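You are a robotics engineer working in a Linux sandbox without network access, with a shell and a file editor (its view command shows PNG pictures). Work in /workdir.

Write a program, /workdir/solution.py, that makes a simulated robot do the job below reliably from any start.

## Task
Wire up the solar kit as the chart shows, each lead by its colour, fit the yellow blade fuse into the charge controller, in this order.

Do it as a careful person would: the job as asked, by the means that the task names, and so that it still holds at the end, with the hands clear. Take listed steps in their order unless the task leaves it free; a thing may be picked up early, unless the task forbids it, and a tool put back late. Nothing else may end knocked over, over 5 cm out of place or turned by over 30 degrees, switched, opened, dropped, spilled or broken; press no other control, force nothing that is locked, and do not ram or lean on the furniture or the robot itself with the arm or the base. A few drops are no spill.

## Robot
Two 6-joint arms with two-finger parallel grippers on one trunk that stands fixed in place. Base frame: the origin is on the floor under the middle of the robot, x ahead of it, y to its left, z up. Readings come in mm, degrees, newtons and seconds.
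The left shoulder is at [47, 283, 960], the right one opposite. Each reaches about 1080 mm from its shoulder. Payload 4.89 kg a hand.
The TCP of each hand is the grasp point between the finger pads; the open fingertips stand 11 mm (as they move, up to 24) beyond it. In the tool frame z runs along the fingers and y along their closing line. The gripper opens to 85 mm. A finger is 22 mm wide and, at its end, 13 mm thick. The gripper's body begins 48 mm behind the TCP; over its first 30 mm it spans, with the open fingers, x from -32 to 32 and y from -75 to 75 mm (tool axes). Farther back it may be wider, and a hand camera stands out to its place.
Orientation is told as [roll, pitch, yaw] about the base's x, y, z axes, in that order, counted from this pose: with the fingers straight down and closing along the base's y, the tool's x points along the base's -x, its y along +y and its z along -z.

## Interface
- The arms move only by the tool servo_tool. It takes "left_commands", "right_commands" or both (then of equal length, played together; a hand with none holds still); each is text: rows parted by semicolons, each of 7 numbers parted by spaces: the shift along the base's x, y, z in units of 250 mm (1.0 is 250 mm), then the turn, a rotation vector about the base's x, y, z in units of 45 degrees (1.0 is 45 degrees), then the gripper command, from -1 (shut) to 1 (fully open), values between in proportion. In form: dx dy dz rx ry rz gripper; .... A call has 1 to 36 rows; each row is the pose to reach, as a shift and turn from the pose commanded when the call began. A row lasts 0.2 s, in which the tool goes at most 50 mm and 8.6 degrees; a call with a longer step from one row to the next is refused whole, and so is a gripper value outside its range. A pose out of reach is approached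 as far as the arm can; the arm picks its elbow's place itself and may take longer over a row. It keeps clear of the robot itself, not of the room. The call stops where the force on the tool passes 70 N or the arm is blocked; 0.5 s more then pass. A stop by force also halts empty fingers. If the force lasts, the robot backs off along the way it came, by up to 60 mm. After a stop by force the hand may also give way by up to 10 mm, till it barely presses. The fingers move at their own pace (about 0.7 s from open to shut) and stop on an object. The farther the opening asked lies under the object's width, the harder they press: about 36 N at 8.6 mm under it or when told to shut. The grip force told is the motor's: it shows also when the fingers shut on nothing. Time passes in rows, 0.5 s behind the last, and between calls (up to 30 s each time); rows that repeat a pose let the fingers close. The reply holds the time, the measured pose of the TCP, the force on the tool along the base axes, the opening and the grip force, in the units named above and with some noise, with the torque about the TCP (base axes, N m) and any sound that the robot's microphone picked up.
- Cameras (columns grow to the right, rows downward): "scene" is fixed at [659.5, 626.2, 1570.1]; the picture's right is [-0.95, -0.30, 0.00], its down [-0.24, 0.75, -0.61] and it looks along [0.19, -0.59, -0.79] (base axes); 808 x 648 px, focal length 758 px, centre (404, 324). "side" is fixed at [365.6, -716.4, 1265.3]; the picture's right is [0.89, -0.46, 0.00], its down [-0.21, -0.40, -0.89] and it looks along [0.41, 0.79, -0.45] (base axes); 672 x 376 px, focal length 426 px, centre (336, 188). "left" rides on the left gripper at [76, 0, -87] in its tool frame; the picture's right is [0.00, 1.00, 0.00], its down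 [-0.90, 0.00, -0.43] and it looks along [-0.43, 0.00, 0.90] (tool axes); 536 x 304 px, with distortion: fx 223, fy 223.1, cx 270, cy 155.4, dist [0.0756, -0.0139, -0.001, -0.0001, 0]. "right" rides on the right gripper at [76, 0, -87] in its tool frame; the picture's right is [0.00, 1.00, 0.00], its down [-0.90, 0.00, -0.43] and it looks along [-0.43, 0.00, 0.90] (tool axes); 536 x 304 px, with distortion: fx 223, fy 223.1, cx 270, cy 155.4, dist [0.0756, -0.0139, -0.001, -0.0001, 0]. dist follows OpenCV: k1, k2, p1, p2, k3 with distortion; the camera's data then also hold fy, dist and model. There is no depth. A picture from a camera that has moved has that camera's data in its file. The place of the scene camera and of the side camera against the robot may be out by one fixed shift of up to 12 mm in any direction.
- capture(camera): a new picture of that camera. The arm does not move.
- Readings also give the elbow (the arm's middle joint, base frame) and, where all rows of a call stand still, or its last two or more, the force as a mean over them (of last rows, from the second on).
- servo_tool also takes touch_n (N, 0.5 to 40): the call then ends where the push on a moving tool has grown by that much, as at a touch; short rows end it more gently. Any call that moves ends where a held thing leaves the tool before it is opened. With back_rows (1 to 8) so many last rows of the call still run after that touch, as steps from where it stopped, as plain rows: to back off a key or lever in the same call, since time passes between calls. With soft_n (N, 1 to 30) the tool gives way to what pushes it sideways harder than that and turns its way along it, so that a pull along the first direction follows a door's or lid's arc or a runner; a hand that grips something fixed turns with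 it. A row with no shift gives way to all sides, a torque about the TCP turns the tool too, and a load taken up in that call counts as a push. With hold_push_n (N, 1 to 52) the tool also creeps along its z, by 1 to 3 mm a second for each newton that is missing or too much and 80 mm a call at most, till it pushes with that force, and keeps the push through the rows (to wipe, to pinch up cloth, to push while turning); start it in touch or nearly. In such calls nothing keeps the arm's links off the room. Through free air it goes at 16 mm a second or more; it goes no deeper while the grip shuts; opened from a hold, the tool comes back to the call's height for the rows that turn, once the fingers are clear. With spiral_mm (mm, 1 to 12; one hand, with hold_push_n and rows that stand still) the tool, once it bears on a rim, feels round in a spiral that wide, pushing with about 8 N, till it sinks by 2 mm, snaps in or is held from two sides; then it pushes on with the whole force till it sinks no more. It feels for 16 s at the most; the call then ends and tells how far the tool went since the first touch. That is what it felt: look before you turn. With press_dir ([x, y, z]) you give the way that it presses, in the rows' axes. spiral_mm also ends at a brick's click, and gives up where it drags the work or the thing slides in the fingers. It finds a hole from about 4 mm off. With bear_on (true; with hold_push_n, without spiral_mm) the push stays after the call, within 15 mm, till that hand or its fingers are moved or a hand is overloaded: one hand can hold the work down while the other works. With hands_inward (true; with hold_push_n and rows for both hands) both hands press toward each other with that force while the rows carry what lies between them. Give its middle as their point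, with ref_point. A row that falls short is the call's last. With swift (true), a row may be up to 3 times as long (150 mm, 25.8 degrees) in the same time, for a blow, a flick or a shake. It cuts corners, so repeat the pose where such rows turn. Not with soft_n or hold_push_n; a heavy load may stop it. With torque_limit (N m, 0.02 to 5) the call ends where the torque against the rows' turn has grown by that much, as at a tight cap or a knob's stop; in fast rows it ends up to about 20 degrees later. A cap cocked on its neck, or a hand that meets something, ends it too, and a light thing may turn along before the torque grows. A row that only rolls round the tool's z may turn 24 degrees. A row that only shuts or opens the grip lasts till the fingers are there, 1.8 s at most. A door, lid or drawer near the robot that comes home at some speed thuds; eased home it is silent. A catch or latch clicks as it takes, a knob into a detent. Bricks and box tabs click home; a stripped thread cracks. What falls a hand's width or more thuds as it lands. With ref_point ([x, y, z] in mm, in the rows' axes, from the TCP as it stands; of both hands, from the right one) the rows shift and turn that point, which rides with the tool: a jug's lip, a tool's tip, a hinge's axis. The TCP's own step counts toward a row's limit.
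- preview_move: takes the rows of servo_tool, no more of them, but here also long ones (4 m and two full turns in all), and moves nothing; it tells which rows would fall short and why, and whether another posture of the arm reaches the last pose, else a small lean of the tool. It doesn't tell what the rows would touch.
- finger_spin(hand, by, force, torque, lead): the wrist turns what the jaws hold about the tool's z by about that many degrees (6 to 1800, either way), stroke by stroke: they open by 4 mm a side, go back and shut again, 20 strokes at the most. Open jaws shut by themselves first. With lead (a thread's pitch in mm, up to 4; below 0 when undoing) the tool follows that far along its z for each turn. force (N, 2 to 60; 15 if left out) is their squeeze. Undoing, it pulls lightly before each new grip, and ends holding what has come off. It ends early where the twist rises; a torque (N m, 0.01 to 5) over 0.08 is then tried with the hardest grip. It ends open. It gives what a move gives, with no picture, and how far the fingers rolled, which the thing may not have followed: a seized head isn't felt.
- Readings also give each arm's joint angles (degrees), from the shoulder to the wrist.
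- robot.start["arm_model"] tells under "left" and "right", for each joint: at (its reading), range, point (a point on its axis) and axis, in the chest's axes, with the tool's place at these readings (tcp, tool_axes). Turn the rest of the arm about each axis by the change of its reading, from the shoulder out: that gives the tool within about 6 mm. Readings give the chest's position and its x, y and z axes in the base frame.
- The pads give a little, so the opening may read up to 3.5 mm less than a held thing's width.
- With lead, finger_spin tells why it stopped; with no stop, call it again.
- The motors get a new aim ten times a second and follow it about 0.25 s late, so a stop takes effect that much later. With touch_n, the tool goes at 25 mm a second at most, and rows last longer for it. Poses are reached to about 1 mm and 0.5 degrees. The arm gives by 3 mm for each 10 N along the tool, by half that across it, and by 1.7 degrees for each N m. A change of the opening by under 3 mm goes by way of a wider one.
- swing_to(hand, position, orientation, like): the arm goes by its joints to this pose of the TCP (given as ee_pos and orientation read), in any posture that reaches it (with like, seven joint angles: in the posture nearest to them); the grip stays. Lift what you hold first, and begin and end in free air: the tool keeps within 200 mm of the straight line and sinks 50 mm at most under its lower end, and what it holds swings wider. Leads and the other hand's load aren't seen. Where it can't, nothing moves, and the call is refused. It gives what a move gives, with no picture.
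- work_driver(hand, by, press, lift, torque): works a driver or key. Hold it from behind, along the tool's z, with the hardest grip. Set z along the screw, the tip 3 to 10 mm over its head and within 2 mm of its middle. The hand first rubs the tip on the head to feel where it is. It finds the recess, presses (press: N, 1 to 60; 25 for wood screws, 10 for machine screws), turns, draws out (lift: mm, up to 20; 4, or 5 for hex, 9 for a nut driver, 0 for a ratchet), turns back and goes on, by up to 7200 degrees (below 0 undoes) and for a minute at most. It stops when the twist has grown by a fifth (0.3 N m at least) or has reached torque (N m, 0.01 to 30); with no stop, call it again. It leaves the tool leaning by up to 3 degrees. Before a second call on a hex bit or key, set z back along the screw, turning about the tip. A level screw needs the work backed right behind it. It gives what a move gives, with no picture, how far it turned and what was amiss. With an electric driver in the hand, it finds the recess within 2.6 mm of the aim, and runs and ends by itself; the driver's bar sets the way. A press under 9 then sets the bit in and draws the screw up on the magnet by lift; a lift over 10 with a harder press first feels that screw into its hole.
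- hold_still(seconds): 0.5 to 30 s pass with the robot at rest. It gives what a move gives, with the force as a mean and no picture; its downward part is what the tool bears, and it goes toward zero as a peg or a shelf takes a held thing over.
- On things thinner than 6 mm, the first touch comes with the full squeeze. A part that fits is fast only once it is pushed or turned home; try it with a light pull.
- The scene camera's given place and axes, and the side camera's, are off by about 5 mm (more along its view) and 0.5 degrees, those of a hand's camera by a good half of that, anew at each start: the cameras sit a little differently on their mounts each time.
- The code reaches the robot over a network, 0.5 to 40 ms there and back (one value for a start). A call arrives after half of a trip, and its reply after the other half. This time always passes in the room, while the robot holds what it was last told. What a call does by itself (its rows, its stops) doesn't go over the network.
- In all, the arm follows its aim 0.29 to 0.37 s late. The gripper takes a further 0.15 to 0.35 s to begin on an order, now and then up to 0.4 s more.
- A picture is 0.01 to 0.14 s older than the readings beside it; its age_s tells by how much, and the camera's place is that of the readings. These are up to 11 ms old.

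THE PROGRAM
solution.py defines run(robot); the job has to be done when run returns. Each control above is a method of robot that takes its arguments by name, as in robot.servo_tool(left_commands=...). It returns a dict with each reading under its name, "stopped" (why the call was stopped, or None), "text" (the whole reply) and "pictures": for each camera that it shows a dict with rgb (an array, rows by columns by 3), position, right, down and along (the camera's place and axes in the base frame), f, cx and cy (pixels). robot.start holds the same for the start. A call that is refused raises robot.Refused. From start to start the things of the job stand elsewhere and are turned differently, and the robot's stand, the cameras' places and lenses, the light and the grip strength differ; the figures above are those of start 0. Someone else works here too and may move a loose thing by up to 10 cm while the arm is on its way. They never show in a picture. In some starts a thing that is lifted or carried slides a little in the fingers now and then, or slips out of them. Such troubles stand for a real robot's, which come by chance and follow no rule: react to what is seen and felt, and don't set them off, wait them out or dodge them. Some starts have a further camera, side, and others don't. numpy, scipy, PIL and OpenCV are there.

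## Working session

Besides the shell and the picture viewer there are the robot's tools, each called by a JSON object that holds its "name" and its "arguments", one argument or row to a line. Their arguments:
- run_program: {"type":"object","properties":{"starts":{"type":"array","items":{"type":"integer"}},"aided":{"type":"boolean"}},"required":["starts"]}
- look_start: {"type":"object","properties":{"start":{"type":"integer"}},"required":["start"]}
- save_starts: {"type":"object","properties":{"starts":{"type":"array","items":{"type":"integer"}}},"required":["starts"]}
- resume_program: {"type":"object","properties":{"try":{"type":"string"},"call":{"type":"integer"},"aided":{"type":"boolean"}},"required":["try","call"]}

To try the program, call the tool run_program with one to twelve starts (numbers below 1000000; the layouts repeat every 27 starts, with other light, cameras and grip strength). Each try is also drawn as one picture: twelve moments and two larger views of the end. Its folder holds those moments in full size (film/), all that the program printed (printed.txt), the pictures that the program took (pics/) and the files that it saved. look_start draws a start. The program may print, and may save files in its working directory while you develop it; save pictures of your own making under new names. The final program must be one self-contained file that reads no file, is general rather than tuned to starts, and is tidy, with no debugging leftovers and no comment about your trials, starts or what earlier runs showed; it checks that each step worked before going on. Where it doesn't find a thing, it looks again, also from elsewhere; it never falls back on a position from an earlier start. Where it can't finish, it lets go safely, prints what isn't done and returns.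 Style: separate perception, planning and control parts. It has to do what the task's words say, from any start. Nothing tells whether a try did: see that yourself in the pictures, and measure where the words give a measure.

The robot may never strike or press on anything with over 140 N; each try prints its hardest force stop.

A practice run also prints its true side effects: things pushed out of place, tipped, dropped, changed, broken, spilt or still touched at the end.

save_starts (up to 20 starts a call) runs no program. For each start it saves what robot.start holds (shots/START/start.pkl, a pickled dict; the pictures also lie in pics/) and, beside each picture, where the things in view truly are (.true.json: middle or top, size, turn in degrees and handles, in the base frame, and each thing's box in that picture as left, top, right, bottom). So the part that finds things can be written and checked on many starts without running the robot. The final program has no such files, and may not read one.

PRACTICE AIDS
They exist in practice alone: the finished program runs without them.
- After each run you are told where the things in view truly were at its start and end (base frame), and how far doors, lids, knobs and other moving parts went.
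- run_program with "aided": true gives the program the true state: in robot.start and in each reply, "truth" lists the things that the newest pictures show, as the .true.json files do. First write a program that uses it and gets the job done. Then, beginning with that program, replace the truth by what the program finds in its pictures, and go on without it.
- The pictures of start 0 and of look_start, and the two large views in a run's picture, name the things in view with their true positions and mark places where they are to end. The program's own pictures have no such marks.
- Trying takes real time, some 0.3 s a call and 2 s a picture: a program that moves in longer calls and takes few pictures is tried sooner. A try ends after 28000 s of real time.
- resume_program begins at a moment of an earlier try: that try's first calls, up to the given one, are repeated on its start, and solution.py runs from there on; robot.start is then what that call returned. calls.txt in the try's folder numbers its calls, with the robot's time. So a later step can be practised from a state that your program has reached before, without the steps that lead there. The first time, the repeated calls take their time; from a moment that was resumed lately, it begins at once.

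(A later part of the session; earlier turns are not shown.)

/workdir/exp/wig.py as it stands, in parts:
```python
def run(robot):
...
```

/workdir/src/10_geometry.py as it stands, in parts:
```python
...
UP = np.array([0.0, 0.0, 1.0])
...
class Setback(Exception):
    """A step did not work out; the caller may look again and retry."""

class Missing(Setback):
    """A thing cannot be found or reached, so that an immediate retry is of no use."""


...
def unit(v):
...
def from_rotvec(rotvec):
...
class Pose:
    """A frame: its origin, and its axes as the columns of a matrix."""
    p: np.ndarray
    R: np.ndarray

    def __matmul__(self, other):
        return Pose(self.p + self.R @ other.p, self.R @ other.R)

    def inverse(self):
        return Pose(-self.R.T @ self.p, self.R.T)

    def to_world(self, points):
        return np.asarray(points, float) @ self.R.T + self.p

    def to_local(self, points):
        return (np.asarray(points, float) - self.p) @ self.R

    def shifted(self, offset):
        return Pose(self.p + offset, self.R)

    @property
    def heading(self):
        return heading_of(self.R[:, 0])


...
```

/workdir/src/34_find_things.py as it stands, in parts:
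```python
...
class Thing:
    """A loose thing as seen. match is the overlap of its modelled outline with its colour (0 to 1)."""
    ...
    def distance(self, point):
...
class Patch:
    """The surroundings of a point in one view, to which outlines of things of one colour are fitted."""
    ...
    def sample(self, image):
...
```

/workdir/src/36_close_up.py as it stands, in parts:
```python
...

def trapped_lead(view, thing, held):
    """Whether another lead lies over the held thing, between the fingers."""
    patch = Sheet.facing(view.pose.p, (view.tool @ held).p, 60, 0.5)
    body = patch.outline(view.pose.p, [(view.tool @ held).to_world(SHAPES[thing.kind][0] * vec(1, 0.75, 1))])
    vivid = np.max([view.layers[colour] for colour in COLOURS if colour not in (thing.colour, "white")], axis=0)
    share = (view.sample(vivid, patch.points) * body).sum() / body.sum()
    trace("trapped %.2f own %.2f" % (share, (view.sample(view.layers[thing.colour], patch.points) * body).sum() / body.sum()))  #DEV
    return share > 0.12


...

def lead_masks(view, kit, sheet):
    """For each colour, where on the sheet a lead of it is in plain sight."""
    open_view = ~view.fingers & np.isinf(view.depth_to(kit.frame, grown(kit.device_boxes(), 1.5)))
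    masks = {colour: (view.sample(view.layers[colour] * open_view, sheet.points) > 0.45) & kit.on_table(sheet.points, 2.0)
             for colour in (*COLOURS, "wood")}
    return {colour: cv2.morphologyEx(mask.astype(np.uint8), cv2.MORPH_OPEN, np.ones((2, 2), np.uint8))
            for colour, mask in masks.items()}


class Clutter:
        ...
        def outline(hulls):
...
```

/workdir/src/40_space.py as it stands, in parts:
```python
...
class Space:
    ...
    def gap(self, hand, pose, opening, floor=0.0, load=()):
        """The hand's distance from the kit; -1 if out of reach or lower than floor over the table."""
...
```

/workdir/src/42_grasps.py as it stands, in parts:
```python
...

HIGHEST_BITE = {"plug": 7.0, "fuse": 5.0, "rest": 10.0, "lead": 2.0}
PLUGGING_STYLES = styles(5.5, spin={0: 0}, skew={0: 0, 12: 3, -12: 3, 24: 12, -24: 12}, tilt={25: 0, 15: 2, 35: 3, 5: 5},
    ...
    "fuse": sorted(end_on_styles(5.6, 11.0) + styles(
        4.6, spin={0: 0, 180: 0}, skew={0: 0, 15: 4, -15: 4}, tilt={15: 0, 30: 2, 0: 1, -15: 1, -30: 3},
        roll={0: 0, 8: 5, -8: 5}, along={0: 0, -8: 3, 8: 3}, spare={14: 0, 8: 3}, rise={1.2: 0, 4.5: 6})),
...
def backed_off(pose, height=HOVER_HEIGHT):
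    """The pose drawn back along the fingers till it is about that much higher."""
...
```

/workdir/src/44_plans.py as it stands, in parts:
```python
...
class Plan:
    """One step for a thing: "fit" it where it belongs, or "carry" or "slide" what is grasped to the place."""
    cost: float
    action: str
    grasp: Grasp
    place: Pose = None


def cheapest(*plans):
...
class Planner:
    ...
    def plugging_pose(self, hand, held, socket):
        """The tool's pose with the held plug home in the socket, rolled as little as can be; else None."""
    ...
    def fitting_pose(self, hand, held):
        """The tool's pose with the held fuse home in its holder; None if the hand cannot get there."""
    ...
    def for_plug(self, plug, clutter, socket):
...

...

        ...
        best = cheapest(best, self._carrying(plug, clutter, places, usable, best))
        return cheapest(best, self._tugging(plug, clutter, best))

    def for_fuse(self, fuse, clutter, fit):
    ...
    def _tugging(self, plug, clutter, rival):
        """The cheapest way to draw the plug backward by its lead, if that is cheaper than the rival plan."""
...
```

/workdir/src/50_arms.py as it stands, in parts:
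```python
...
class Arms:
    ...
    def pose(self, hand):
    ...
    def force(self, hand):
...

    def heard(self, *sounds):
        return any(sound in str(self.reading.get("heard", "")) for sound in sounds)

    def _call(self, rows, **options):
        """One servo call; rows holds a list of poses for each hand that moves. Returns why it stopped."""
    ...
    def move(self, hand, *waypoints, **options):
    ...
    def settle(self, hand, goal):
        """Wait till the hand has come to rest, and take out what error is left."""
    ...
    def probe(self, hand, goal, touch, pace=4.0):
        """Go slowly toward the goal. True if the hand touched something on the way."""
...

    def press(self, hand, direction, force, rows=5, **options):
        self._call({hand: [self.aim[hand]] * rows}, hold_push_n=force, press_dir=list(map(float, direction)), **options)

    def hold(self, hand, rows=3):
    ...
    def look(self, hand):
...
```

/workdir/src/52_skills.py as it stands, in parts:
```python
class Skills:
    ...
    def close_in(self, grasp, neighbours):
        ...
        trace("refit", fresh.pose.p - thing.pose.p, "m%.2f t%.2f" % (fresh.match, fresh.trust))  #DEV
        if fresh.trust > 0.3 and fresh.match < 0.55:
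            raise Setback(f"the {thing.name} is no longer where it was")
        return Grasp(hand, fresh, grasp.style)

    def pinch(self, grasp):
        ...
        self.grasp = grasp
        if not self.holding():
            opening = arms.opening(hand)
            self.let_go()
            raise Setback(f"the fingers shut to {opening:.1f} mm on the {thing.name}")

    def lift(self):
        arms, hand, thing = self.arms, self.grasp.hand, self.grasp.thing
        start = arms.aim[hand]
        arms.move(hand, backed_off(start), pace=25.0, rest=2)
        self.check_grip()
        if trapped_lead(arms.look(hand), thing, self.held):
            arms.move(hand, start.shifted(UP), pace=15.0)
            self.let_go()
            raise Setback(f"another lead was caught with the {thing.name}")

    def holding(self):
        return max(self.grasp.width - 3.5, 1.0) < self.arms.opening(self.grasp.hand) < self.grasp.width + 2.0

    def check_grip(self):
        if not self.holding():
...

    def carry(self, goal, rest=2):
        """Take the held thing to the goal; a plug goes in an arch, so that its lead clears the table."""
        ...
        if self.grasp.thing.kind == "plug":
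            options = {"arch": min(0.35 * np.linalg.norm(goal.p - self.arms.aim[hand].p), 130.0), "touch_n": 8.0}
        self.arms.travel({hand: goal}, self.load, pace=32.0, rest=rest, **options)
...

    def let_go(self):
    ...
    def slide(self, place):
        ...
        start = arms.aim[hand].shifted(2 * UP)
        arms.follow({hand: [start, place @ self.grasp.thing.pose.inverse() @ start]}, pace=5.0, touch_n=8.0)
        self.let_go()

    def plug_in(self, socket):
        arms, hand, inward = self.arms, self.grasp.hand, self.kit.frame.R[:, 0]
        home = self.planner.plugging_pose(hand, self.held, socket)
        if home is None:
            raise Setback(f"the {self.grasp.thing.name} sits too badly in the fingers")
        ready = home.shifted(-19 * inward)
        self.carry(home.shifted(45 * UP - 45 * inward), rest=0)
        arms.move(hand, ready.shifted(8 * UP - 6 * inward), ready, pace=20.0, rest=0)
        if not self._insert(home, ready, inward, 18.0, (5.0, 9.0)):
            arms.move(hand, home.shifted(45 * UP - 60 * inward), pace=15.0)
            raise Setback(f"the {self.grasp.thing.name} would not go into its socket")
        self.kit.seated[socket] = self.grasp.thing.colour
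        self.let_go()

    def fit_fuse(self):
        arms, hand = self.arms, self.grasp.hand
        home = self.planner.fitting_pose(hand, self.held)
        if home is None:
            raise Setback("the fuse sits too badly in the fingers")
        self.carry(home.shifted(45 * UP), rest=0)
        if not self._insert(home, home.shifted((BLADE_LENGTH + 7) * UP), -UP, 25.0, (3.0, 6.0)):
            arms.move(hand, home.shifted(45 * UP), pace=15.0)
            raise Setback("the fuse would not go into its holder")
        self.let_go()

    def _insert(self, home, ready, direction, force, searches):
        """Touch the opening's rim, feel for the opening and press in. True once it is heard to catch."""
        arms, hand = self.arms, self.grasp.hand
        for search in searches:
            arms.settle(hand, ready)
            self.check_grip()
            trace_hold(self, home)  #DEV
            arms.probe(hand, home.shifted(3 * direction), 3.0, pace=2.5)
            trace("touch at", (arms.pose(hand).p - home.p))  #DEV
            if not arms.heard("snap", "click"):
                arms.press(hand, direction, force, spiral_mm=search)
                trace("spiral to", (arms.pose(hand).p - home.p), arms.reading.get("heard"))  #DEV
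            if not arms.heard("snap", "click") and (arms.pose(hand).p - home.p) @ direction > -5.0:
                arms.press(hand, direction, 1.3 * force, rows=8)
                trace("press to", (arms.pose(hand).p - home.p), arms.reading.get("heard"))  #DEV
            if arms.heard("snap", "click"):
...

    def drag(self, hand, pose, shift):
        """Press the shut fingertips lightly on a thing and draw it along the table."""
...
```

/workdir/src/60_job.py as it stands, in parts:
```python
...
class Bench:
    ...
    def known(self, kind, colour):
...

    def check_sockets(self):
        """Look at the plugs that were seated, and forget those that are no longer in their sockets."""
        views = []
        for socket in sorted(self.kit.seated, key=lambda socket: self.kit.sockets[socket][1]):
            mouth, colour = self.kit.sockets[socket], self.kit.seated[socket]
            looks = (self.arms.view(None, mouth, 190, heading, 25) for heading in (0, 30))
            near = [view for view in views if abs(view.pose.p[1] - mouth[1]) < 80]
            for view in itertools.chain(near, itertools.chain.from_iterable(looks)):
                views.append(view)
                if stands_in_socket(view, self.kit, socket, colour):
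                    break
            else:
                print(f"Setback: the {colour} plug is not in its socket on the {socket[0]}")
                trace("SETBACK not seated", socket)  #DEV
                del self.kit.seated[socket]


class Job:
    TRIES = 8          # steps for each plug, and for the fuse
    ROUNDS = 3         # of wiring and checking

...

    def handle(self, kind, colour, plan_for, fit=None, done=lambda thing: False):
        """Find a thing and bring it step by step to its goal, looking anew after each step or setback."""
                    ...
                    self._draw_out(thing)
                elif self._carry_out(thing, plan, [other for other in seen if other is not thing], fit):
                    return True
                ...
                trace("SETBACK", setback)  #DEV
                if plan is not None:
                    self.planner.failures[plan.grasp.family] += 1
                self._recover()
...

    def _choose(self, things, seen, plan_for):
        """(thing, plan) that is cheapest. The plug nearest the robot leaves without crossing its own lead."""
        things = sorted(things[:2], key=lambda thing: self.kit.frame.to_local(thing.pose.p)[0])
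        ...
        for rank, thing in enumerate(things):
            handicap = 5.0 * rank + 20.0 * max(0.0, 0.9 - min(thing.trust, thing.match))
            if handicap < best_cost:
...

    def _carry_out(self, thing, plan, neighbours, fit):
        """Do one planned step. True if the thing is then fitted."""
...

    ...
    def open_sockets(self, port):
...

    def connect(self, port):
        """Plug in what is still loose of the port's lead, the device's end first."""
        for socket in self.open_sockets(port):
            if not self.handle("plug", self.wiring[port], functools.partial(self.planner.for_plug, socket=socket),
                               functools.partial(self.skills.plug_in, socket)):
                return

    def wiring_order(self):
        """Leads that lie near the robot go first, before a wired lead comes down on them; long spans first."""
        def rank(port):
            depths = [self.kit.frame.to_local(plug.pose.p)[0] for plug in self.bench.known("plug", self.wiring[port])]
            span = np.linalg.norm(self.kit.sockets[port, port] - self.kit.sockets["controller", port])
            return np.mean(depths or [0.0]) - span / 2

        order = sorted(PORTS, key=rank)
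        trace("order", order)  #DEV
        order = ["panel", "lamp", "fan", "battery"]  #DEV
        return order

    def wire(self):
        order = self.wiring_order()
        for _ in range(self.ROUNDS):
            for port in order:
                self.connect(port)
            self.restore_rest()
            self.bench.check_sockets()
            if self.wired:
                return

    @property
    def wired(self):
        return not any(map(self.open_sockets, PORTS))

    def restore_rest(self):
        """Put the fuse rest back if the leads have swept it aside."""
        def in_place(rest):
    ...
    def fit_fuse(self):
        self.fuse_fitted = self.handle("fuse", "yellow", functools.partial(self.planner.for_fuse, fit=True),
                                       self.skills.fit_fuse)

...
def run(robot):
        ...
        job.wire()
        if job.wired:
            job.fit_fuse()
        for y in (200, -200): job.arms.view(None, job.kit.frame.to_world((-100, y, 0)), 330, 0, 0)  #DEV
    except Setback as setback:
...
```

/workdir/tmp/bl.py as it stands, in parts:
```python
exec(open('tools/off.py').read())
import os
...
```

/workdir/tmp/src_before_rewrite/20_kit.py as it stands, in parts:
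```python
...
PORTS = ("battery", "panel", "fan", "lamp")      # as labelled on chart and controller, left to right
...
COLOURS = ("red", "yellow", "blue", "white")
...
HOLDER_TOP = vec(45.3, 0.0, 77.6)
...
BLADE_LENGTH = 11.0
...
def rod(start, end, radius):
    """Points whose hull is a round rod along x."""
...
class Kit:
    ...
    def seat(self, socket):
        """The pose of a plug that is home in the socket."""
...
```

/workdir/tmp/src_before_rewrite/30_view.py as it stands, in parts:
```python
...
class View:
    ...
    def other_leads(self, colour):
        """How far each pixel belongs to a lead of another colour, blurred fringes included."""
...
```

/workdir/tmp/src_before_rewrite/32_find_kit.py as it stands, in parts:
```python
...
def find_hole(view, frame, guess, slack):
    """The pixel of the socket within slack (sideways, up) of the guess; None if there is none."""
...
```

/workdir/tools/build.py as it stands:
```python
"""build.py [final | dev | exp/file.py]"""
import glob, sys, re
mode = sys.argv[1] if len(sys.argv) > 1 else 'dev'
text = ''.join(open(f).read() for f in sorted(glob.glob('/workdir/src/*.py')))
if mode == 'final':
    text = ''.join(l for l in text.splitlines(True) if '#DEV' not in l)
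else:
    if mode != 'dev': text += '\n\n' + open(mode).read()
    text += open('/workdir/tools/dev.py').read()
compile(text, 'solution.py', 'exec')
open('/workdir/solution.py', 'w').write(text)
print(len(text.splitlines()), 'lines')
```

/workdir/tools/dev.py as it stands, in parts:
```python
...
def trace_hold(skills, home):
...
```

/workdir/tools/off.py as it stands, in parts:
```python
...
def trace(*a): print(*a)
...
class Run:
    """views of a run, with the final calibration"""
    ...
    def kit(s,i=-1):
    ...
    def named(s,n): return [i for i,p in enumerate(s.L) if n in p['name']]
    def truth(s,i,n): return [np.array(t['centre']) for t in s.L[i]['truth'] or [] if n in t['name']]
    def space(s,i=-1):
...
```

View /workdir/tmp/a.png

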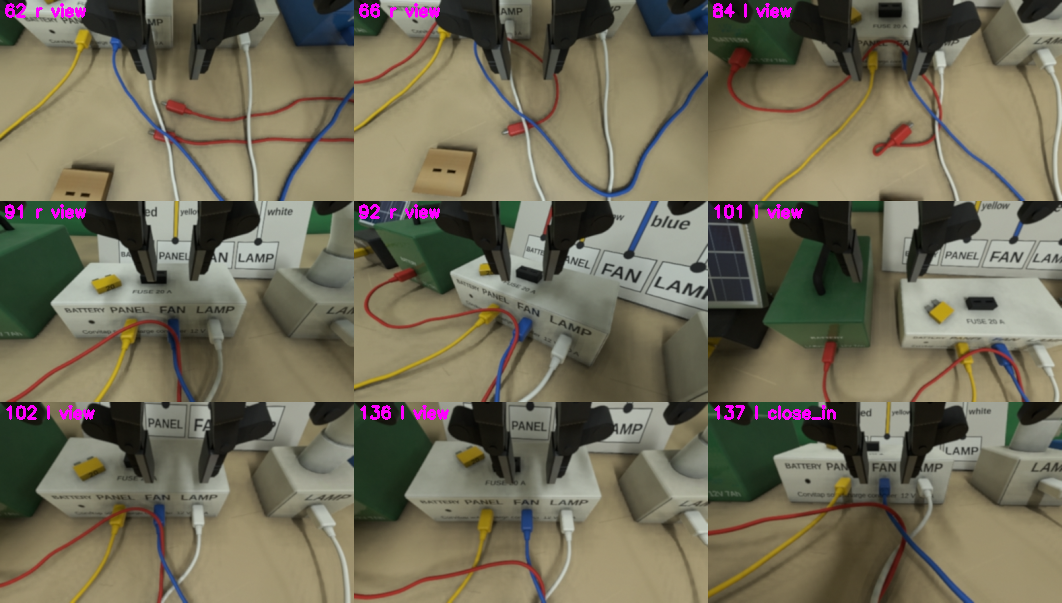

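```bash
cd /workdir && python3 - <<'E'
def edit(p,*pairs):
    s=open(p).read()
    for a,b in pairs:
        assert a in s,(p,a[:60]); s=s.replace(a,b)
    open(p,'w').write(s)
def cut(p,a,b,new=''):
    s=open(p).read(); i=s.index(a); j=s.index(b,i) if b else len(s); open(p,'w').write(s[:i]+new+s[j:])
cut('src/36_close_up.py','def trapped_lead','def lead_masks','''def socket_filled(view, kit, socket, colour):
    """Whether the view shows a plug of this colour in the socket; None if it does not tell."""
    plug = Thing("plug", colour, kit.seat(socket))
    patch = Patch(view, replace(kit, seated={}), colour, plug.pose.p)
    body = patch.outline([plug.pose.to_world(rod(-22.0, 12.0, 4.0))])
    seen = body * (1 - patch.sample(np.maximum(view.fingers, view.other_leads(colour))))
    share = (seen * patch.own).sum() / max(seen.sum(), 1e-6)
    hole = find_hole(view, kit.frame, kit.sockets[socket], (2, 2)) is not None
    trace("socket", socket, "seen %.2f share %.2f" % (seen.sum() / body.sum(), share), hole)  #DEV
    if seen.sum() < 0.35 * body.sum() or (share > 0.6) == hole and share > 0.2:
        return None
    return share > 0.6


''')
edit('src/42_grasps.py',
 ('4.6, spin={0: 0, 180: 0}, skew={0: 0, 15: 4, -15: 4}','4.6, spin={0: 0, 180: 0}, skew={0: 0}'),
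 ('"lead": 2.0}','"lead": 5.0}'))
edit('src/44_plans.py',
 ('''    grasp: Grasp
    place: Pose = None
''','''    grasp: Grasp
    place: Pose = None
    socket: tuple = None
'''),
 ('''        return cheapest(best, self._tugging(plug, clutter, best))
''','''        best = cheapest(best, self._tugging(plug, clutter, best))
        return best and replace(best, socket=socket)
'''))
edit('src/50_arms.py',
 ('''    def press(self, hand, direction, force, rows=5, **options):
        self._call({hand: [self.aim[hand]] * rows}, hold_push_n=force, press_dir=list(map(float, direction)), **options)
''','''    def press(self, hand, poses, direction, force, **options):
        """Go through the poses, one a row, while pushing with that force."""
        self._call({hand: poses}, hold_push_n=force, press_dir=list(map(float, direction)), **options)
'''))
edit('src/10_geometry.py',
 ('''    @property
    def heading(self):''','''    def turned(self, rotvec, pivot):
        R = from_rotvec(rotvec)
        return Pose(pivot + R @ (self.p - pivot), R @ self.R)

    @property
    def heading(self):'''),
 ('''class Missing(Setback):''','''class Moved(Setback):
    """A thing is no longer where it was seen."""


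class Missing(Setback):'''))
cut('src/52_skills.py','    def plug_in','    def drag','''    def plug_in(self, socket):
        arms, hand, inward = self.arms, self.grasp.hand, self.kit.frame.R[:, 0]
        home = self.planner.plugging_pose(hand, self.held, socket)
        if home is None:
            raise Setback(f"the {self.grasp.thing.name} sits too badly in the fingers")
        ready = home.shifted(-19 * inward)
        self.carry(home.shifted(45 * UP - 45 * inward), rest=0)
        arms.move(hand, ready.shifted(8 * UP - 6 * inward), ready, pace=20.0, rest=0)
        if not self._insert(home, ready, self.kit.sockets[socket], 15.0, (-12, -24, 12)):
            arms.move(hand, home.shifted(45 * UP - 60 * inward), pace=15.0)
            raise Setback(f"the {self.grasp.thing.name} would not go into its socket")
        self.kit.seated[socket] = self.grasp.thing.colour
        self.let_go()

    def fit_fuse(self):
        arms, hand = self.arms, self.grasp.hand
        home = self.planner.fitting_pose(hand, self.held)
        if home is None:
            raise Setback("the fuse sits too badly in the fingers")
        self.carry(home.shifted(45 * UP), rest=0)
        ready = home.shifted((BLADE_LENGTH + 9) * UP)
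        if not self._insert(home, ready, self.kit.frame.to_world(HOLDER_TOP), 25.0, (9, -9)):
            arms.move(hand, home.shifted(45 * UP), pace=15.0)
            raise Setback("the fuse would not go into its holder")
        self.let_go()

    def _insert(self, home, ready, mouth, force, rocks):
        """Push the held thing in; feel for the opening if it meets the rim. True once it is heard to catch."""
        arms, hand, direction = self.arms, self.grasp.hand, unit(home.p - ready.p)
        for search, rim_depth in ((4.0, -6.5), (9.0, math.inf)):
            arms.settle(hand, ready)
            self.check_grip()
            trace_hold(self, home)  #DEV
            arms.probe(hand, home.shifted(0.6 * force * direction), force, pace=2.5)
            trace("push to", (arms.pose(hand).p - home.p), arms.reading.get("heard"))  #DEV
            if not arms.heard_catch() and (arms.pose(hand).p - home.p) @ direction < rim_depth:
                arms.press(hand, [arms.aim[hand]] * 5, direction, 1.2 * force, spiral_mm=search)
                trace("spiral to", (arms.pose(hand).p - home.p), arms.reading.get("heard"))  #DEV
            if arms.heard_catch() or self._rock(mouth, direction, force, rocks):
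                return True
            arms.look(hand)  #DEV
            self.check_grip()
            arms.move(hand, arms.aim[hand].shifted(((ready.p - arms.aim[hand].p) @ direction) * direction), pace=6.0, rest=0)
        return False

    def _rock(self, mouth, direction, force, angles):
        """A thing that sits aslant in the fingers binds. Rock it about the mouth till it is heard to catch."""
        arms, hand, now = self.arms, self.grasp.hand, 0.0
        for goal in (*angles, 0.0):
            start, steps = arms.aim[hand], np.arange(3.0, abs(goal - now) + 1, 3.0) * np.sign(goal - now)
            poses = list(itertools.takewhile(
                lambda pose: arms.space.gap(hand, pose.shifted(-4 * direction), self.grasp.width, 18.0) > 0.5,
                (start.turned(step * start.R[:, 1], mouth) for step in steps)))
            if poses:
                now += steps[len(poses) - 1]
                arms.press(hand, poses, direction, force)
                trace("rock to", now, arms.pose(hand).p - mouth, arms.reading.get("heard"))  #DEV
                if arms.heard_catch():
                    return True
        return False

''')
edit('src/50_arms.py',
 ('''    def heard(self, *sounds):
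        return any(sound in str(self.reading.get("heard", "")) for sound in sounds)
''','''    def heard_catch(self):
        return any(sound in str(self.reading.get("heard", "")) for sound in ("snap", "click"))
'''))
cut('src/52_skills.py','    def lift','    def check_grip','''    def lift(self):
        hand = self.grasp.hand
        self.arms.move(hand, backed_off(self.arms.aim[hand]), pace=25.0, rest=0)
        self.check_grip()

    def holding(self):
        """Whether the opening fits the thing; a plug may also be held across its corners."""
        widest = self.grasp.width * math.sqrt(2) if self.grasp.thing.kind == "plug" else self.grasp.width
        return max(self.grasp.width - 3.5, 1.0) < self.arms.opening(self.grasp.hand) < widest + 2.0

''')
edit('src/52_skills.py',
 ('''fresh.match < 0.55:
            raise Setback(''','''fresh.match < 0.33:
            raise Moved('''),
 ('''        if not self.holding():
            opening = arms.opening(hand)
            self.let_go()
''','''        opening = arms.opening(hand)
        # A wide grip may have caught another lead as well, so it is only a second choice.
        if not self.holding() or opening > grasp.width + 2.0 and not self.planner.failures[grasp.family]:
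            self.let_go()
'''),
 ('"touch_n": 8.0}','"touch_n": 6.0}'),('pace=5.0, touch_n=8.0)','pace=5.0, touch_n=6.0)'))
cut('src/60_job.py','    def check_sockets','class Job:','''    def check_sockets(self):
        """Look at the plugs that were seated, and forget those that are seen to have come out."""
        views = []
        for socket in sorted(self.kit.seated, key=lambda socket: self.kit.sockets[socket][1]):
            mouth, colour = self.kit.sockets[socket], self.kit.seated[socket]
            near = [view for view in views[-1:] if abs(view.pose.p[1] - mouth[1]) < 110]
            fresh = (view for heading in (0, 30, -30) for view in self.arms.view(None, mouth, 190, heading, 25))
            verdicts = []
            for view in itertools.chain(near, fresh):
                views.append(view)
                verdicts.append(socket_filled(view, self.kit, socket, colour))
                if verdicts[-1] or verdicts.count(False) == 2:
                    break
            if False in verdicts and not any(verdicts):
                print(f"Setback: the {colour} plug has come out of the {socket[0]}")
                trace("SETBACK not seated", socket)  #DEV
                del self.kit.seated[socket]


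''')
edit('src/60_job.py',
 ('def handle(self, kind, colour, plan_for, fit=None, done','def handle(self, kind, colour, plan_for, done'),
 ('if other is not thing], fit):','if other is not thing]):'),
 ('def _carry_out(self, thing, plan, neighbours, fit):','def _carry_out(self, thing, plan, neighbours):'),
 ('''                fit()
''','''                skills.plug_in(plan.socket) if plan.socket else skills.fit_fuse()
'''),
 ('if plan is not None:\n                    self.planner.failures','if plan is not None and not isinstance(setback, Moved):\n                    self.planner.failures'),
 ('''The plug nearest the robot leaves without crossing its own lead."""''','''Of two plugs, the one nearer the robot is preferred."""'''),
 ('5.0 * rank','3.0 * rank'),
 ('''functools.partial(self.planner.for_fuse, fit=True),
                                       self.skills.fit_fuse)''','''functools.partial(self.planner.for_fuse, fit=True))'''),
 ('''        if job.wired:
            job.fit_fuse()
''','''        for _ in range(job.ROUNDS):
            if job.wired and not job.fuse_fitted:
                job.fit_fuse()
'''))
cut('src/60_job.py','    def connect','    def wire(self)','''    def connect(self, port):
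        """Plug in what is still loose of the port's lead."""
        def plan_for(plug, clutter):
            return self.planner.for_plug(plug, clutter, self._socket_for(plug, port))

        for _ in self.open_sockets(port):
            if not self.handle("plug", self.wiring[port], plan_for):
                return

    def _socket_for(self, plug, port):
        """Of two plugs that lie side by side, the left one takes the left socket, so the lead makes no loop."""
        sockets = self.open_sockets(port)
        twins = [other for other in self.bench.known("plug", plug.colour) if other.distance(plug.pose.p) > 5]
        if not twins:
            return sockets[0]
        side = -plug.pose.to_local(twins[0].pose.p)[1]
        return max(sockets, key=lambda socket: side * self.kit.sockets[socket][1])

    def wiring_order(self):
        """On each side the lead nearer the robot goes first, before a wired lead comes down on it."""
        def middle(port):
            plugs = self.bench.known("plug", self.wiring[port])
            ends = [self.kit.frame.to_local(plug.pose.to_world((-120, 0, 0))) for plug in plugs]
            return np.mean([self.kit.frame.to_local(plug.pose.p)[0] for plug in plugs] or [0.0]), np.sum(ends or [[0, 0]], axis=0)[1]

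        def rank(port):
            (depth, side), span = middle(port), self.kit.sockets[port, port] - self.kit.sockets["controller", port]
            in_front = sum(other_depth < depth and other_side * side >= 0 for other_depth, other_side in map(middle, PORTS))
            return min(in_front, 1), -np.linalg.norm(span)

        order = sorted(PORTS, key=rank)
        trace("order", order)  #DEV
        return order

''')
E
python3 tools/build.py dev && cat > tmp/sk.py <<'E'
exec(open('tools/off.py').read())
import io,contextlib
for n in ('009_start9','009_start11','009_start13','009_start15'):
    r=Run(n)
    for i in r.named('check_sockets')+r.named('genexpr'):
        v=r.view(i); kit=r.kit(i); out=[]
        for s,m in kit.sockets.items():
            if abs(v.pose.p[1]-m[1])<110:
                c=COLOURS[PORTS.index(s[1])]; T=any(np.linalg.norm(t-kit.seat(s).p)<4 for t in r.truth(i,c+' barrel'))
                f=io.StringIO()
                with contextlib.redirect_stdout(f): a=socket_filled(v,kit,s,c)
                out.append('%s:%s%s %s'%(c[0],'T' if T else 'F',{True:'t',False:'f',None:'?'}[a],f.getvalue().split('seen')[1].replace(' share','').replace('True','H').replace('False','').strip()))
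        print(n[9:],i,' | '.join(out))
E
python3 tmp/sk.py
```

```text
2122 lines
9 91 b:Tt 1.00 0.94
9 92 w:Tt 1.00 0.95
9 93 y:Tt 1.00 0.98 | b:Ff 0.49 0.00 H | w:Tt 1.00 0.85
9 94 r:T? 1.00 0.97 H | y:Tt 1.00 0.98 | b:Ff 0.48 0.00 H | w:Tt 1.00 0.97
9 95 r:T? 1.00 0.97 H | y:Tt 1.00 0.99 | b:Ff 0.46 0.00 H
9 96 r:Tt 1.00 0.97 | y:Tt 1.00 0.98 | b:Ff 0.55 0.00 H | w:Tf 1.00 0.02
9 97 r:Tt 1.00 0.98
9 98 y:Tt 1.00 0.97
9 106 b:Tt 1.00 0.94
9 107 w:Tt 1.00 0.95
9 108 y:Tt 1.00 0.98 | b:Tt 1.00 0.97 | w:Tt 1.00 0.88
9 109 r:T? 1.00 0.97 H | y:Tt 1.00 0.98 | b:Tt 1.00 0.98 | w:Tt 1.00 0.97
9 110 r:T? 1.00 0.97 H | y:Tt 1.00 0.99 | b:Tt 1.00 0.96
9 111 r:Tt 1.00 0.98 | y:Tt 1.00 0.99 | b:Tt 1.00 0.85 | w:Tf 1.00 0.03
9 112 r:Tt 1.00 0.98
9 113 y:Tt 1.00 0.97
11 88 b:Tt 1.00 0.98
11 89 w:Tt 1.00 0.97
11 90 y:Tt 0.88 0.96 | b:Tt 0.67 0.87 | w:Tt 1.00 0.94
11 91 r:Ff 0.44 0.00 H | y:Tt 0.89 0.97 | b:Tt 0.65 0.83 | w:Tt 1.00 0.91
11 92 b:Tt 0.66 0.87 | w:Tt 1.00 0.97
11 93 r:Tt 1.00 0.98
11 94 y:Tt 1.00 0.98
11 129 b:Tt 1.00 0.98
11 130 w:Tt 1.00 0.98
11 131 y:Tt 1.00 0.98 | b:Tt 1.00 0.96 | w:Tt 1.00 0.93
11 132 r:Ff 1.00 0.00 H | y:Tt 1.00 0.98 | b:Tt 1.00 0.96 | w:Tt 1.00 0.96
11 133 r:Tt 1.00 0.98
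11 134 y:Tt 1.00 0.99
11 181 b:Tt 1.00 0.98
11 182 w:Tt 1.00 0.98
11 183 y:Tt 1.00 0.97 | b:Ff 0.48 0.00 H | w:Tt 1.00 0.95
11 184 r:T? 1.00 0.97 H | y:Tt 1.00 0.99 | b:Ff 0.46 0.00 H | w:Tt 1.00 0.95
11 185 r:Tt 1.00 0.96 | y:Tt 1.00 0.97 | b:Ff 0.44 0.00 H
11 186 r:Tt 1.00 0.97
11 187 y:Tt 1.00 0.98
13 75 b:Tt 1.00 0.97
13 76 w:Tt 1.00 0.96
13 77 y:Tt 1.00 0.99 | b:Tt 1.00 0.99 | w:Tt 0.95 0.94
13 78 r:Tt 1.00 0.97 | y:Tt 1.00 0.99 | b:Tt 1.00 0.98 | w:Tt 0.93 0.94
13 79 r:Tt 1.00 0.97
13 80 y:Tt 1.00 0.98
15 66 b:Tt 1.00 0.97
15 67 w:Tt 1.00 0.95
15 68 y:Tt 1.00 0.98 | b:Tt 1.00 0.97 | w:Tt 1.00 0.89
15 69 r:Tt 1.00 0.96 | y:Tt 1.00 0.98 | b:Tt 1.00 0.96 | w:Tt 1.00 0.86
15 70 r:Tt 1.00 0.98
15 71 y:Tt 1.00 0.99
```

```bash
cd /workdir && cat > tools/ed.py <<'E'
def edit(p,*pairs):
    p='/workdir/src/'+p; s=open(p).read()
    for a,b in pairs:
        assert a in s,(p,a[:70]); s=s.replace(a,b)
    open(p,'w').write(s)
def cut(p,a,b,new=''):
    p='/workdir/src/'+p; s=open(p).read(); i=s.index(a); j=s.index(b,i) if b else len(s); open(p,'w').write(s[:i]+new+s[j:])
E
python3 - <<'E'
exec(open('/workdir/tools/ed.py').read())
cut('36_close_up.py','    seen = body * (1 - patch.sample','def lead_masks','''    seen = body * (1 - view.sample(np.maximum(view.fingers, view.other_leads(colour)), patch.sheet.points, 1.0))
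    share = (seen * patch.own).sum() / max(seen.sum(), 1e-6)
    if colour == "white" and find_hole(view, kit.frame, kit.sockets[socket], (2, 2)) is not None:
        return False    # the white cases look like a white plug, but the open socket does not
    return None if seen.sum() < 0.35 * body.sum() or 0.2 < share < 0.6 else share >= 0.6


''')
E
python3 tools/build.py dev; cat > tools/sb.py <<'E'
"""sb.py RUNPREFIX: setbacks and unusual events"""
import sys,glob,subprocess,re
for d in sorted(glob.glob(f'/workdir/runs/{sys.argv[1]}*')):
    n=d.split('/')[-1]; L=subprocess.run(['python3','/workdir/tools/tr.py',n,'40'],capture_output=True,text=True).stdout.splitlines()
    print('==',n)
    for l in L:
        if re.search(r'SETBACK|spiral to|rock to|Error|File|rest off|order|plan .*(carry|slide|None$)',l) and not re.search(r'plan .* fit,',l): print(' ',re.sub(r'\.\d?(?=[ \],])','',l)[:150])
E
```

```text
2120 lines
```

{"name": "run_program", "arguments": {
  "starts": [0,2,8,12,16,17,20,25],
  "aided": true
}}

```text
start 0: the program ran to its end; ended at 814 s after 312 calls; force stops 0; side effects: none; picture: runs/012_start0/film.png
truly, at the start (base frame, mm): yellow kit lead middle [594.0, -279.0, 741.0]; yellow barrel plug middle [652.0, -128.0, 747.0], turned -18.0 degrees; yellow barrel plug middle [690.0, -149.0, 747.0], turned -15.0 degrees; red kit lead middle [806.0, -228.0, 743.0]; red barrel plug middle [851.0, -117.0, 747.0], turned 110.0 degrees; red barrel plug middle [892.0, -100.0, 747.0], turned -145.0 degrees; white kit lead middle [610.0, 312.0, 743.0]; white barrel plug middle [647.0, 154.0, 747.0], turned 137.0 degrees; white barrel plug middle [688.0, 170.0, 747.0], turned 136.0 degrees; blue kit lead middle [794.0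, 314.0, 743.0]; blue barrel plug middle [813.0, 152.0, 747.0], turned 121.0 degrees; blue barrel plug middle [855.0, 163.0, 747.0], turned 101.0 degrees; yellow blade fuse middle [948.0, -106.0, 744.0], turned -126.0 degrees; charge controller middle [941.0, 50.0, 779.0], turned -90.0 degrees; fuse rest middle [699.0, 49.0, 748.0], turned -103.0 degrees
truly, at the end (base frame, mm): yellow kit lead middle [736.0, 253.0, 752.0]; yellow barrel plug middle [866.0, 434.0, 775.0], turned -52.0 degrees; yellow barrel plug middle [866.0, 75.0, 775.0], turned 65.0 degrees; red kit lead middle [737.0, 99.0, 756.0]; red barrel plug middle [866.0, 265.0, 776.0], turned 172.0 degrees; red barrel plug middle [867.0, -36.0, 748.0], turned 157.0 degrees; white kit lead middle [715.0, -113.0, 759.0]; white barrel plug middle [865.0, -170.0, 776.0], turned 77.0 degrees; white barrel plug middle [866.0, -25.0, 775.0], turned 149.0 degrees; blue kit lead middle [733.0, -149.0, 754.0]; blue barrel plug middle [866.0, -325.0, 775.0], turned 96.0 degrees; blue barrel plug middle [866.0, 25.0, 775.0], turned 169.0 degrees; yellow blade fuse middle [916.0, -12.0, 810.0], turned -129.0 degrees; charge controller middle [941.0, 50.0, 779.0], turned -90.0 degrees
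Setback: the red plug is out of the hands' reach
Setback: the red plug is out of the hands' reach
Setback: the red plug is out of the hands' reach
Not done: the red lead's plug in the controller; the fuse
real 969 s, sim 814 s, 81 pics

start 2: the program ran to its end; ended at 1034 s after 426 calls; force stops 0; side effects: none; picture: runs/012_start2/film.png
truly, at the start (base frame, mm): yellow kit lead middle [591.0, -332.0, 741.0]; yellow barrel plug middle [656.0, -184.0, 747.0], turned -32.0 degrees; yellow barrel plug middle [694.0, -207.0, 747.0], turned -21.0 degrees; red kit lead middle [811.0, -211.0, 743.0]; red barrel plug middle [821.0, -61.0, 747.0], turned 122.0 degrees; red barrel plug middle [864.0, -54.0, 747.0], turned 80.0 degrees; white kit lead middle [703.0, 212.0, 743.0]; white barrel plug middle [637.0, 64.0, 747.0], turned 81.0 degrees; white barrel plug middle [679.0, 52.0, 747.0], turned 68.0 degrees; blue kit lead middle [819.0, 170.0, 743.0]; blue barrel plug middle [819.0, 8.0, 747.0], turned 115.0 degrees; blue barrel plug middle [863.0, 14.0, 747.0], turned 95.0 degrees; yellow blade fuse middle [827.0, -235.0, 748.0], turned 85.0 degrees; charge controller middle [941.0, -50.0, 779.0], turned -90.0 degrees; fuse rest middle [699.0, -56.0, 748.0], turned -119.0 degrees
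truly, at the end (base frame, mm): yellow kit lead middle [737.0, 152.0, 751.0]; yellow barrel plug middle [866.0, 334.0, 775.0], turned 176.0 degrees; yellow barrel plug middle [866.0, -25.0, 775.0], turned -26.0 degrees; red kit lead middle [712.0, 118.0, 752.0]; red barrel plug middle [866.0, 165.0, 775.0], turned 88.0 degrees; red barrel plug middle [865.0, 25.0, 774.0], turned -21.0 degrees; white kit lead middle [731.0, -172.0, 760.0]; white barrel plug middle [865.0, -270.0, 775.0], turned 116.0 degrees; white barrel plug middle [864.0, -125.0, 774.0], turned -167.0 degrees; blue kit lead middle [732.0, -251.0, 755.0]; blue barrel plug middle [866.0, -425.0, 775.0], turned -163.0 degrees; blue barrel plug middle [865.0, -75.0, 776.0], turned -17.0 degrees; yellow blade fuse middle [925.0, -50.0, 823.0], turned 90.0 degrees; charge controller middle [941.0, -50.0, 779.0], turned -90.0 degrees
Setback: the fingers shut to 21.0 mm on the yellow fuse
Setback: the fingers shut to 3.1 mm on the red plug
Setback: a hand was stopped on its way: stopped in row 13 (right hand): the held thing left the tool; the commanded pose is now the measured one
Setback: no red plug was found
Setback: the blue plug has come out of the controller
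Done: the kit is wired and the fuse is fitted.
real 1268 s, sim 1034 s, 114 pics

start 8: the program ran to its end; ended at 32 s after 17 calls; force stops 0; side effects: none; picture: runs/012_start8/film.png
truly, at the start (base frame, mm): yellow kit lead middle [727.0, -318.0, 743.0]; yellow barrel plug middle [666.0, -168.0, 747.0], turned 105.0 degrees; yellow barrel plug middle [708.0, -157.0, 747.0], turned 90.0 degrees; red kit lead middle [870.0, -214.0, 776.0]; red barrel plug middle [804.0, -87.0, 747.0], turned 176.0 degrees; red barrel plug middle [841.0, -64.0, 747.0], turned 125.0 degrees; white kit lead middle [573.0, 298.0, 737.0]; white barrel plug middle [623.0, 144.0, 747.0], turned -137.0 degrees; white barrel plug middle [662.0, 163.0, 747.0], turned -164.0 degrees; blue kit lead middle [700.0, 259.0, 743.0]; blue barrel plug middle [768.0, 112.0, 747.0], turned 139.0 degrees; blue barrel plug middle [805.0, 136.0, 747.0], turned 119.0 degrees; yellow blade fuse middle [625.0, 25.0, 744.0], turned 70.0 degrees; charge controller middle [941.0, 0.0, 779.0], turned -90.0 degrees; fuse rest middle [720.0, 6.0, 748.0], turned -109.0 degrees
truly, at the end (base frame, mm): yellow kit lead middle [727.0, -318.0, 743.0]; yellow barrel plug middle [666.0, -168.0, 747.0], turned 105.0 degrees; yellow barrel plug middle [708.0, -157.0, 747.0], turned 90.0 degrees; red kit lead middle [870.0, -214.0, 776.0]; red barrel plug middle [804.0, -87.0, 747.0], turned 176.0 degrees; red barrel plug middle [841.0, -64.0, 747.0], turned 125.0 degrees; white kit lead middle [573.0, 298.0, 737.0]; white barrel plug middle [623.0, 144.0, 747.0], turned -137.0 degrees; white barrel plug middle [662.0, 163.0, 747.0], turned -164.0 degrees; blue kit lead middle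 [700.0, 259.0, 743.0]; blue barrel plug middle [768.0, 112.0, 747.0], turned 139.0 degrees; blue barrel plug middle [805.0, 136.0, 747.0], turned 119.0 degrees; yellow blade fuse middle [625.0, 25.0, 744.0], turned 70.0 degrees; charge controller middle [941.0, 0.0, 779.0], turned -90.0 degrees
Given up: not all four devices were found
Not done: the whole job
real 29 s, sim 32 s, 7 pics

start 12: the program ran to its end; ended at 730 s after 269 calls; force stops 0; side effects: none; picture: runs/012_start12/film.png
truly, at the start (base frame, mm): yellow kit lead middle [579.0, -283.0, 740.0]; yellow barrel plug middle [617.0, -125.0, 747.0], turned -38.0 degrees; yellow barrel plug middle [658.0, -142.0, 747.0], turned -13.0 degrees; red kit lead middle [799.0, -261.0, 743.0]; red barrel plug middle [864.0, -133.0, 747.0], turned 94.0 degrees; red barrel plug middle [907.0, -140.0, 747.0], turned -12.0 degrees; white kit lead middle [706.0, 352.0, 743.0]; white barrel plug middle [651.0, 200.0, 747.0], turned 85.0 degrees; white barrel plug middle [694.0, 191.0, 747.0], turned 72.0 degrees; blue kit lead middle [825.0, 252.0, 743.0]; blue barrel plug middle [804.0, 91.0, 747.0], turned 107.0 degrees; blue barrel plug middle [848.0, 91.0, 747.0], turned 87.0 degrees; yellow blade fuse middle [794.0, -83.0, 744.0], turned -12.0 degrees; charge controller middle [941.0, 0.0, 779.0], turned -90.0 degrees
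truly, at the end (base frame, mm): yellow kit lead middle [736.0, 204.0, 752.0]; yellow barrel plug middle [866.0, 385.0, 775.0], turned -74.0 degrees; yellow barrel plug middle [866.0, 25.0, 775.0], turned 38.0 degrees; red kit lead middle [720.0, 180.0, 754.0]; red barrel plug middle [865.0, 215.0, 776.0], turned 96.0 degrees; red barrel plug middle [866.0, 75.0, 775.0], turned 162.0 degrees; white kit lead middle [710.0, -139.0, 751.0]; white barrel plug middle [866.0, -220.0, 775.0], turned 89.0 degrees; white barrel plug middle [866.0, -75.0, 775.0], turned -170.0 degrees; blue kit lead middle [732.0, -199.0, 754.0]; blue barrel plug middle [866.0, -375.0, 775.0], turned 87.0 degrees; blue barrel plug middle [865.0, -26.0, 775.0], turned -73.0 degrees; yellow blade fuse middle [925.0, 0.0, 823.0], turned -90.0 degrees; charge controller middle [941.0, 0.0, 779.0], turned -90.0 degrees
Done: the kit is wired and the fuse is fitted.
real 909 s, sim 730 s, 64 pics

start 16: the program ran to its end; ended at 985 s after 400 calls; force stops 0; side effects: none; picture: runs/012_start16/film.png
truly, at the start (base frame, mm): yellow kit lead middle [614.0, -147.0, 743.0]; yellow barrel plug middle [620.0, 15.0, 747.0], turned 81.0 degrees; yellow barrel plug middle [663.0, 7.0, 747.0], turned 66.0 degrees; red kit lead middle [769.0, -266.0, 743.0]; red barrel plug middle [722.0, -111.0, 747.0], turned 127.0 degrees; red barrel plug middle [766.0, -104.0, 747.0], turned 76.0 degrees; white kit lead middle [713.0, 139.0, 743.0]; white barrel plug middle [715.0, -23.0, 747.0], turned 104.0 degrees; white barrel plug middle [758.0, -17.0, 747.0], turned 95.0 degrees; blue kit lead middle [778.0, 108.0, 744.0]; blue barrel plug middle [820.0, -44.0, 747.0],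 turned 126.0 degrees; blue barrel plug middle [861.0, -27.0, 747.0], turned 168.0 degrees; yellow blade fuse middle [899.0, -149.0, 744.0], turned -74.0 degrees; charge controller middle [941.0, 0.0, 779.0], turned -90.0 degrees
truly, at the end (base frame, mm): yellow kit lead middle [738.0, 210.0, 753.0]; yellow barrel plug middle [866.0, 385.0, 775.0], turned -7.0 degrees; yellow barrel plug middle [866.0, 25.0, 775.0], turned 120.0 degrees; red kit lead middle [700.0, 83.0, 749.0]; red barrel plug middle [866.0, 215.0, 775.0], turned 92.0 degrees; red barrel plug middle [823.0, -76.0, 748.0], turned 163.0 degrees; white kit lead middle [719.0, -110.0, 750.0]; white barrel plug middle [866.0, -220.0, 775.0], turned -134.0 degrees; white barrel plug middle [865.0, -76.0, 774.0], turned -178.0 degrees; blue kit lead middle [762.0, -159.0, 782.0]; blue barrel plug middle [863.0, -374.0, 775.0], turned -81.0 degrees; blue barrel plug middle [862.0, -25.0, 775.0], turned 67.0 degrees; yellow blade fuse middle [912.0, -56.0, 810.0], turned -50.0 degrees; charge controller middle [941.0, 0.0, 779.0], turned -90.0 degrees
Setback: a hand was stopped on its way: stopped in row 11 (right hand): the force on the tool changed by as much as was asked; the commanded pose now lies on the row's line, as far along as the tool got
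Setback: a hand was stopped on its way: stopped in row 7 (right hand): the force on the tool changed by as much as was asked; the commanded pose now lies on the row's line, as far along as the tool got
Setback: a hand was stopped on its way: stopped in row 2 (right hand): the force on the tool changed by as much as was asked; the commanded pose now lies on the row's line, as far along as the tool got
Setback: no red plug was found
Setback: no red plug was found
Setback: no red plug was found
Not done: the red lead's plug in the controller; the fuse
real 1214 s, sim 985 s, 130 pics

start 17: the program ran to its end; ended at 1140 s after 439 calls; force stops 0; side effects: none; picture: runs/012_start17/film.png
truly, at the start (base frame, mm): yellow kit lead middle [609.0, -138.0, 743.0]; yellow barrel plug middle [648.0, 19.0, 747.0], turned 21.0 degrees; yellow barrel plug middle [689.0, 3.0, 747.0], turned 22.0 degrees; red kit lead middle [672.0, -262.0, 743.0]; red barrel plug middle [724.0, -108.0, 747.0], turned 91.0 degrees; red barrel plug middle [763.0, -128.0, 747.0], turned 41.0 degrees; white kit lead middle [741.0, 327.0, 745.0]; white barrel plug middle [661.0, 187.0, 747.0], turned -144.0 degrees; white barrel plug middle [701.0, 171.0, 747.0], turned -113.0 degrees; blue kit lead middle [748.0, 294.0, 743.0]; blue barrel plug middle [753.0, 132.0, 747.0], turned -171.0 degrees; blue barrel plug middle [796.0, 138.0, 747.0], turned 149.0 degrees; yellow blade fuse middle [831.0, -35.0, 744.0], turned 125.0 degrees; charge controller middle [941.0, 0.0, 779.0], turned -90.0 degrees
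truly, at the end (base frame, mm): yellow kit lead middle [744.0, 175.0, 754.0]; yellow barrel plug middle [864.0, 385.0, 775.0], turned 169.0 degrees; yellow barrel plug middle [865.0, 25.0, 776.0], turned -161.0 degrees; red kit lead middle [745.0, 68.0, 760.0]; red barrel plug middle [866.0, 215.0, 775.0], turned 91.0 degrees; red barrel plug middle [866.0, 75.0, 775.0], turned -167.0 degrees; white kit lead middle [764.0, -74.0, 754.0]; white barrel plug middle [865.0, -219.0, 775.0], turned -109.0 degrees; white barrel plug middle [866.0, -75.0, 775.0], turned -137.0 degrees; blue kit lead middle [735.0, -171.0, 763.0]; blue barrel plug middle [865.0, -374.0, 775.0], turned -19.0 degrees; blue barrel plug middle [863.0, -25.0, 775.0], turned 91.0 degrees; yellow blade fuse middle [925.0, 0.0, 823.0], turned -90.0 degrees; charge controller middle [941.0, 0.0, 779.0], turned -90.0 degrees
Setback: a hand was stopped on its way: stopped in row 7 (left hand): the force on the tool changed by as much as was asked; the commanded pose now lies on the row's line, as far along as the tool got
Setback: a hand was stopped on its way: stopped in row 6 (left hand): the force on the tool changed by as much as was asked; the commanded pose now lies on the row's line, as far along as the tool got
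Setback: the white plug would not go into its socket
Setback: the fingers met something above the blue plug
Setback: no red plug was found
Setback: the yellow plug has come out of the controller
Setback: the yellow plug has come out of the panel
Setback: the fingers shut to 18.8 mm on the yellow plug
Setback: a hand was stopped on its way: stopped in row 7 (right hand): the force on the tool changed by as much as was asked; the commanded pose now lies on the row's line, as far along as the tool got
Setback: a hand was stopped on its way: stopped in row 2 (right hand): the force on the tool changed by as much as was asked; the commanded pose now lies on the row's line, as far along as the tool got
Done: the kit is wired and the fuse is fitted.
real 1618 s, sim 1140 s, 110 pics

start 20: the program ran to its end; ended at 1062 s after 391 calls; force stops 0; side effects: none; picture: runs/012_start20/film.png
truly, at the start (base frame, mm): yellow kit lead middle [709.0, -357.0, 743.0]; yellow barrel plug middle [707.0, -195.0, 747.0], turned 86.0 degrees; yellow barrel plug middle [750.0, -200.0, 747.0], turned 68.0 degrees; red kit lead middle [728.0, -221.0, 744.0]; red barrel plug middle [773.0, -68.0, 747.0], turned 58.0 degrees; red barrel plug middle [814.0, -85.0, 747.0], turned 71.0 degrees; white kit lead middle [575.0, 254.0, 738.0]; white barrel plug middle [622.0, 100.0, 747.0], turned -139.0 degrees; white barrel plug middle [662.0, 118.0, 747.0], turned -166.0 degrees; blue kit lead middle [786.0, 252.0, 743.0]; blue barrel plug middle [723.0, 103.0, 747.0], turned 91.0 degrees; blue barrel plug middle [765.0, 92.0, 747.0], turned 71.0 degrees; yellow blade fuse middle [843.0, 55.0, 744.0], turned -100.0 degrees; charge controller middle [941.0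, 0.0, 779.0], turned -90.0 degrees; fuse rest middle [707.0, -19.0, 748.0], turned -89.0 degrees
truly, at the end (base frame, mm): yellow kit lead middle [744.0, 168.0, 751.0]; yellow barrel plug middle [864.0, 383.0, 775.0], turned -2.0 degrees; yellow barrel plug middle [865.0, 24.0, 774.0], turned 0.0 degrees; red kit lead middle [786.0, 66.0, 761.0]; red barrel plug middle [865.0, 74.0, 774.0], turned -24.0 degrees; red barrel plug middle [866.0, 214.0, 775.0], turned 62.0 degrees; white kit lead middle [751.0, -130.0, 764.0]; white barrel plug middle [866.0, -220.0, 775.0], turned 92.0 degrees; white barrel plug middle [863.0, -75.0, 775.0], turned 72.0 degrees; blue kit lead middle [733.0, -198.0, 752.0]; blue barrel plug middle [866.0, -375.0, 775.0], turned 118.0 degrees; blue barrel plug middle [866.0, -25.0, 775.0], turned 77.0 degrees; yellow blade fuse middle [925.0, 0.0, 823.0], turned 90.0 degrees; charge controller middle [941.0, 0.0, 779.0], turned -90.0 degrees
Setback: a hand was stopped on its way: stopped in row 13 (right hand): the force on the tool changed by as much as was asked; the commanded pose now lies on the row's line, as far along as the tool got
Setback: the fingers shut to 0.0 mm on the red plug
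Setback: the fingers shut to 0.2 mm on the yellow fuse
Done: the kit is wired and the fuse is fitted.
real 1414 s, sim 1062 s, 85 pics

start 25: the program ran to its end; ended at 813 s after 311 calls; force stops 0; side effects: none; picture: runs/012_start25/film.png
truly, at the start (base frame, mm): yellow kit lead middle [746.0, -290.0, 744.0]; yellow barrel plug middle [635.0, -172.0, 747.0], turned -36.0 degrees; yellow barrel plug middle [672.0, -146.0, 747.0], turned -58.0 degrees; red kit lead middle [731.0, -233.0, 744.0]; red barrel plug middle [755.0, -73.0, 747.0], turned 33.0 degrees; red barrel plug middle [798.0, -84.0, 747.0], turned 22.0 degrees; white kit lead middle [696.0, 135.0, 743.0]; white barrel plug middle [643.0, -18.0, 747.0], turned 83.0 degrees; white barrel plug middle [687.0, -27.0, 747.0], turned 76.0 degrees; blue kit lead middle [798.0, 228.0, 743.0]; blue barrel plug middle [824.0, 80.0, 747.0], turned 84.0 degrees; blue barrel plug middle [868.0, 79.0, 747.0], turned 92.0 degrees; yellow blade fuse middle [719.0, 89.0, 747.0], turned -5.0 degrees; charge controller middle [941.0, 0.0, 779.0], turned -90.0 degrees; fuse rest middle [766.0, 10.0, 748.0], turned -75.0 degrees
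truly, at the end (base frame, mm): yellow kit lead middle [751.0, 169.0, 753.0]; yellow barrel plug middle [866.0, 384.0, 775.0], turned 12.0 degrees; yellow barrel plug middle [866.0, 24.0, 775.0], turned 171.0 degrees; red kit lead middle [749.0, 100.0, 755.0]; red barrel plug middle [866.0, 214.0, 775.0], turned -66.0 degrees; red barrel plug middle [866.0, 75.0, 775.0], turned 173.0 degrees; white kit lead middle [726.0, -98.0, 753.0]; white barrel plug middle [865.0, -220.0, 775.0], turned -52.0 degrees; white barrel plug middle [866.0, -75.0, 775.0], turned 113.0 degrees; blue kit lead middle [766.0, -193.0, 757.0]; blue barrel plug middle [866.0, -25.0, 775.0], turned 148.0 degrees; blue barrel plug middle [866.0, -375.0, 775.0], turned 93.0 degrees; yellow blade fuse middle [925.0, -1.0, 823.0], turned 90.0 degrees; charge controller middle [941.0, 0.0, 779.0], turned -90.0 degrees
Setback: the fingers met something above the red plug
Setback: the fingers shut to 18.2 mm on the red plug
Done: the kit is wired and the fuse is fitted.
real 1031 s, sim 813 s, 73 pics
```

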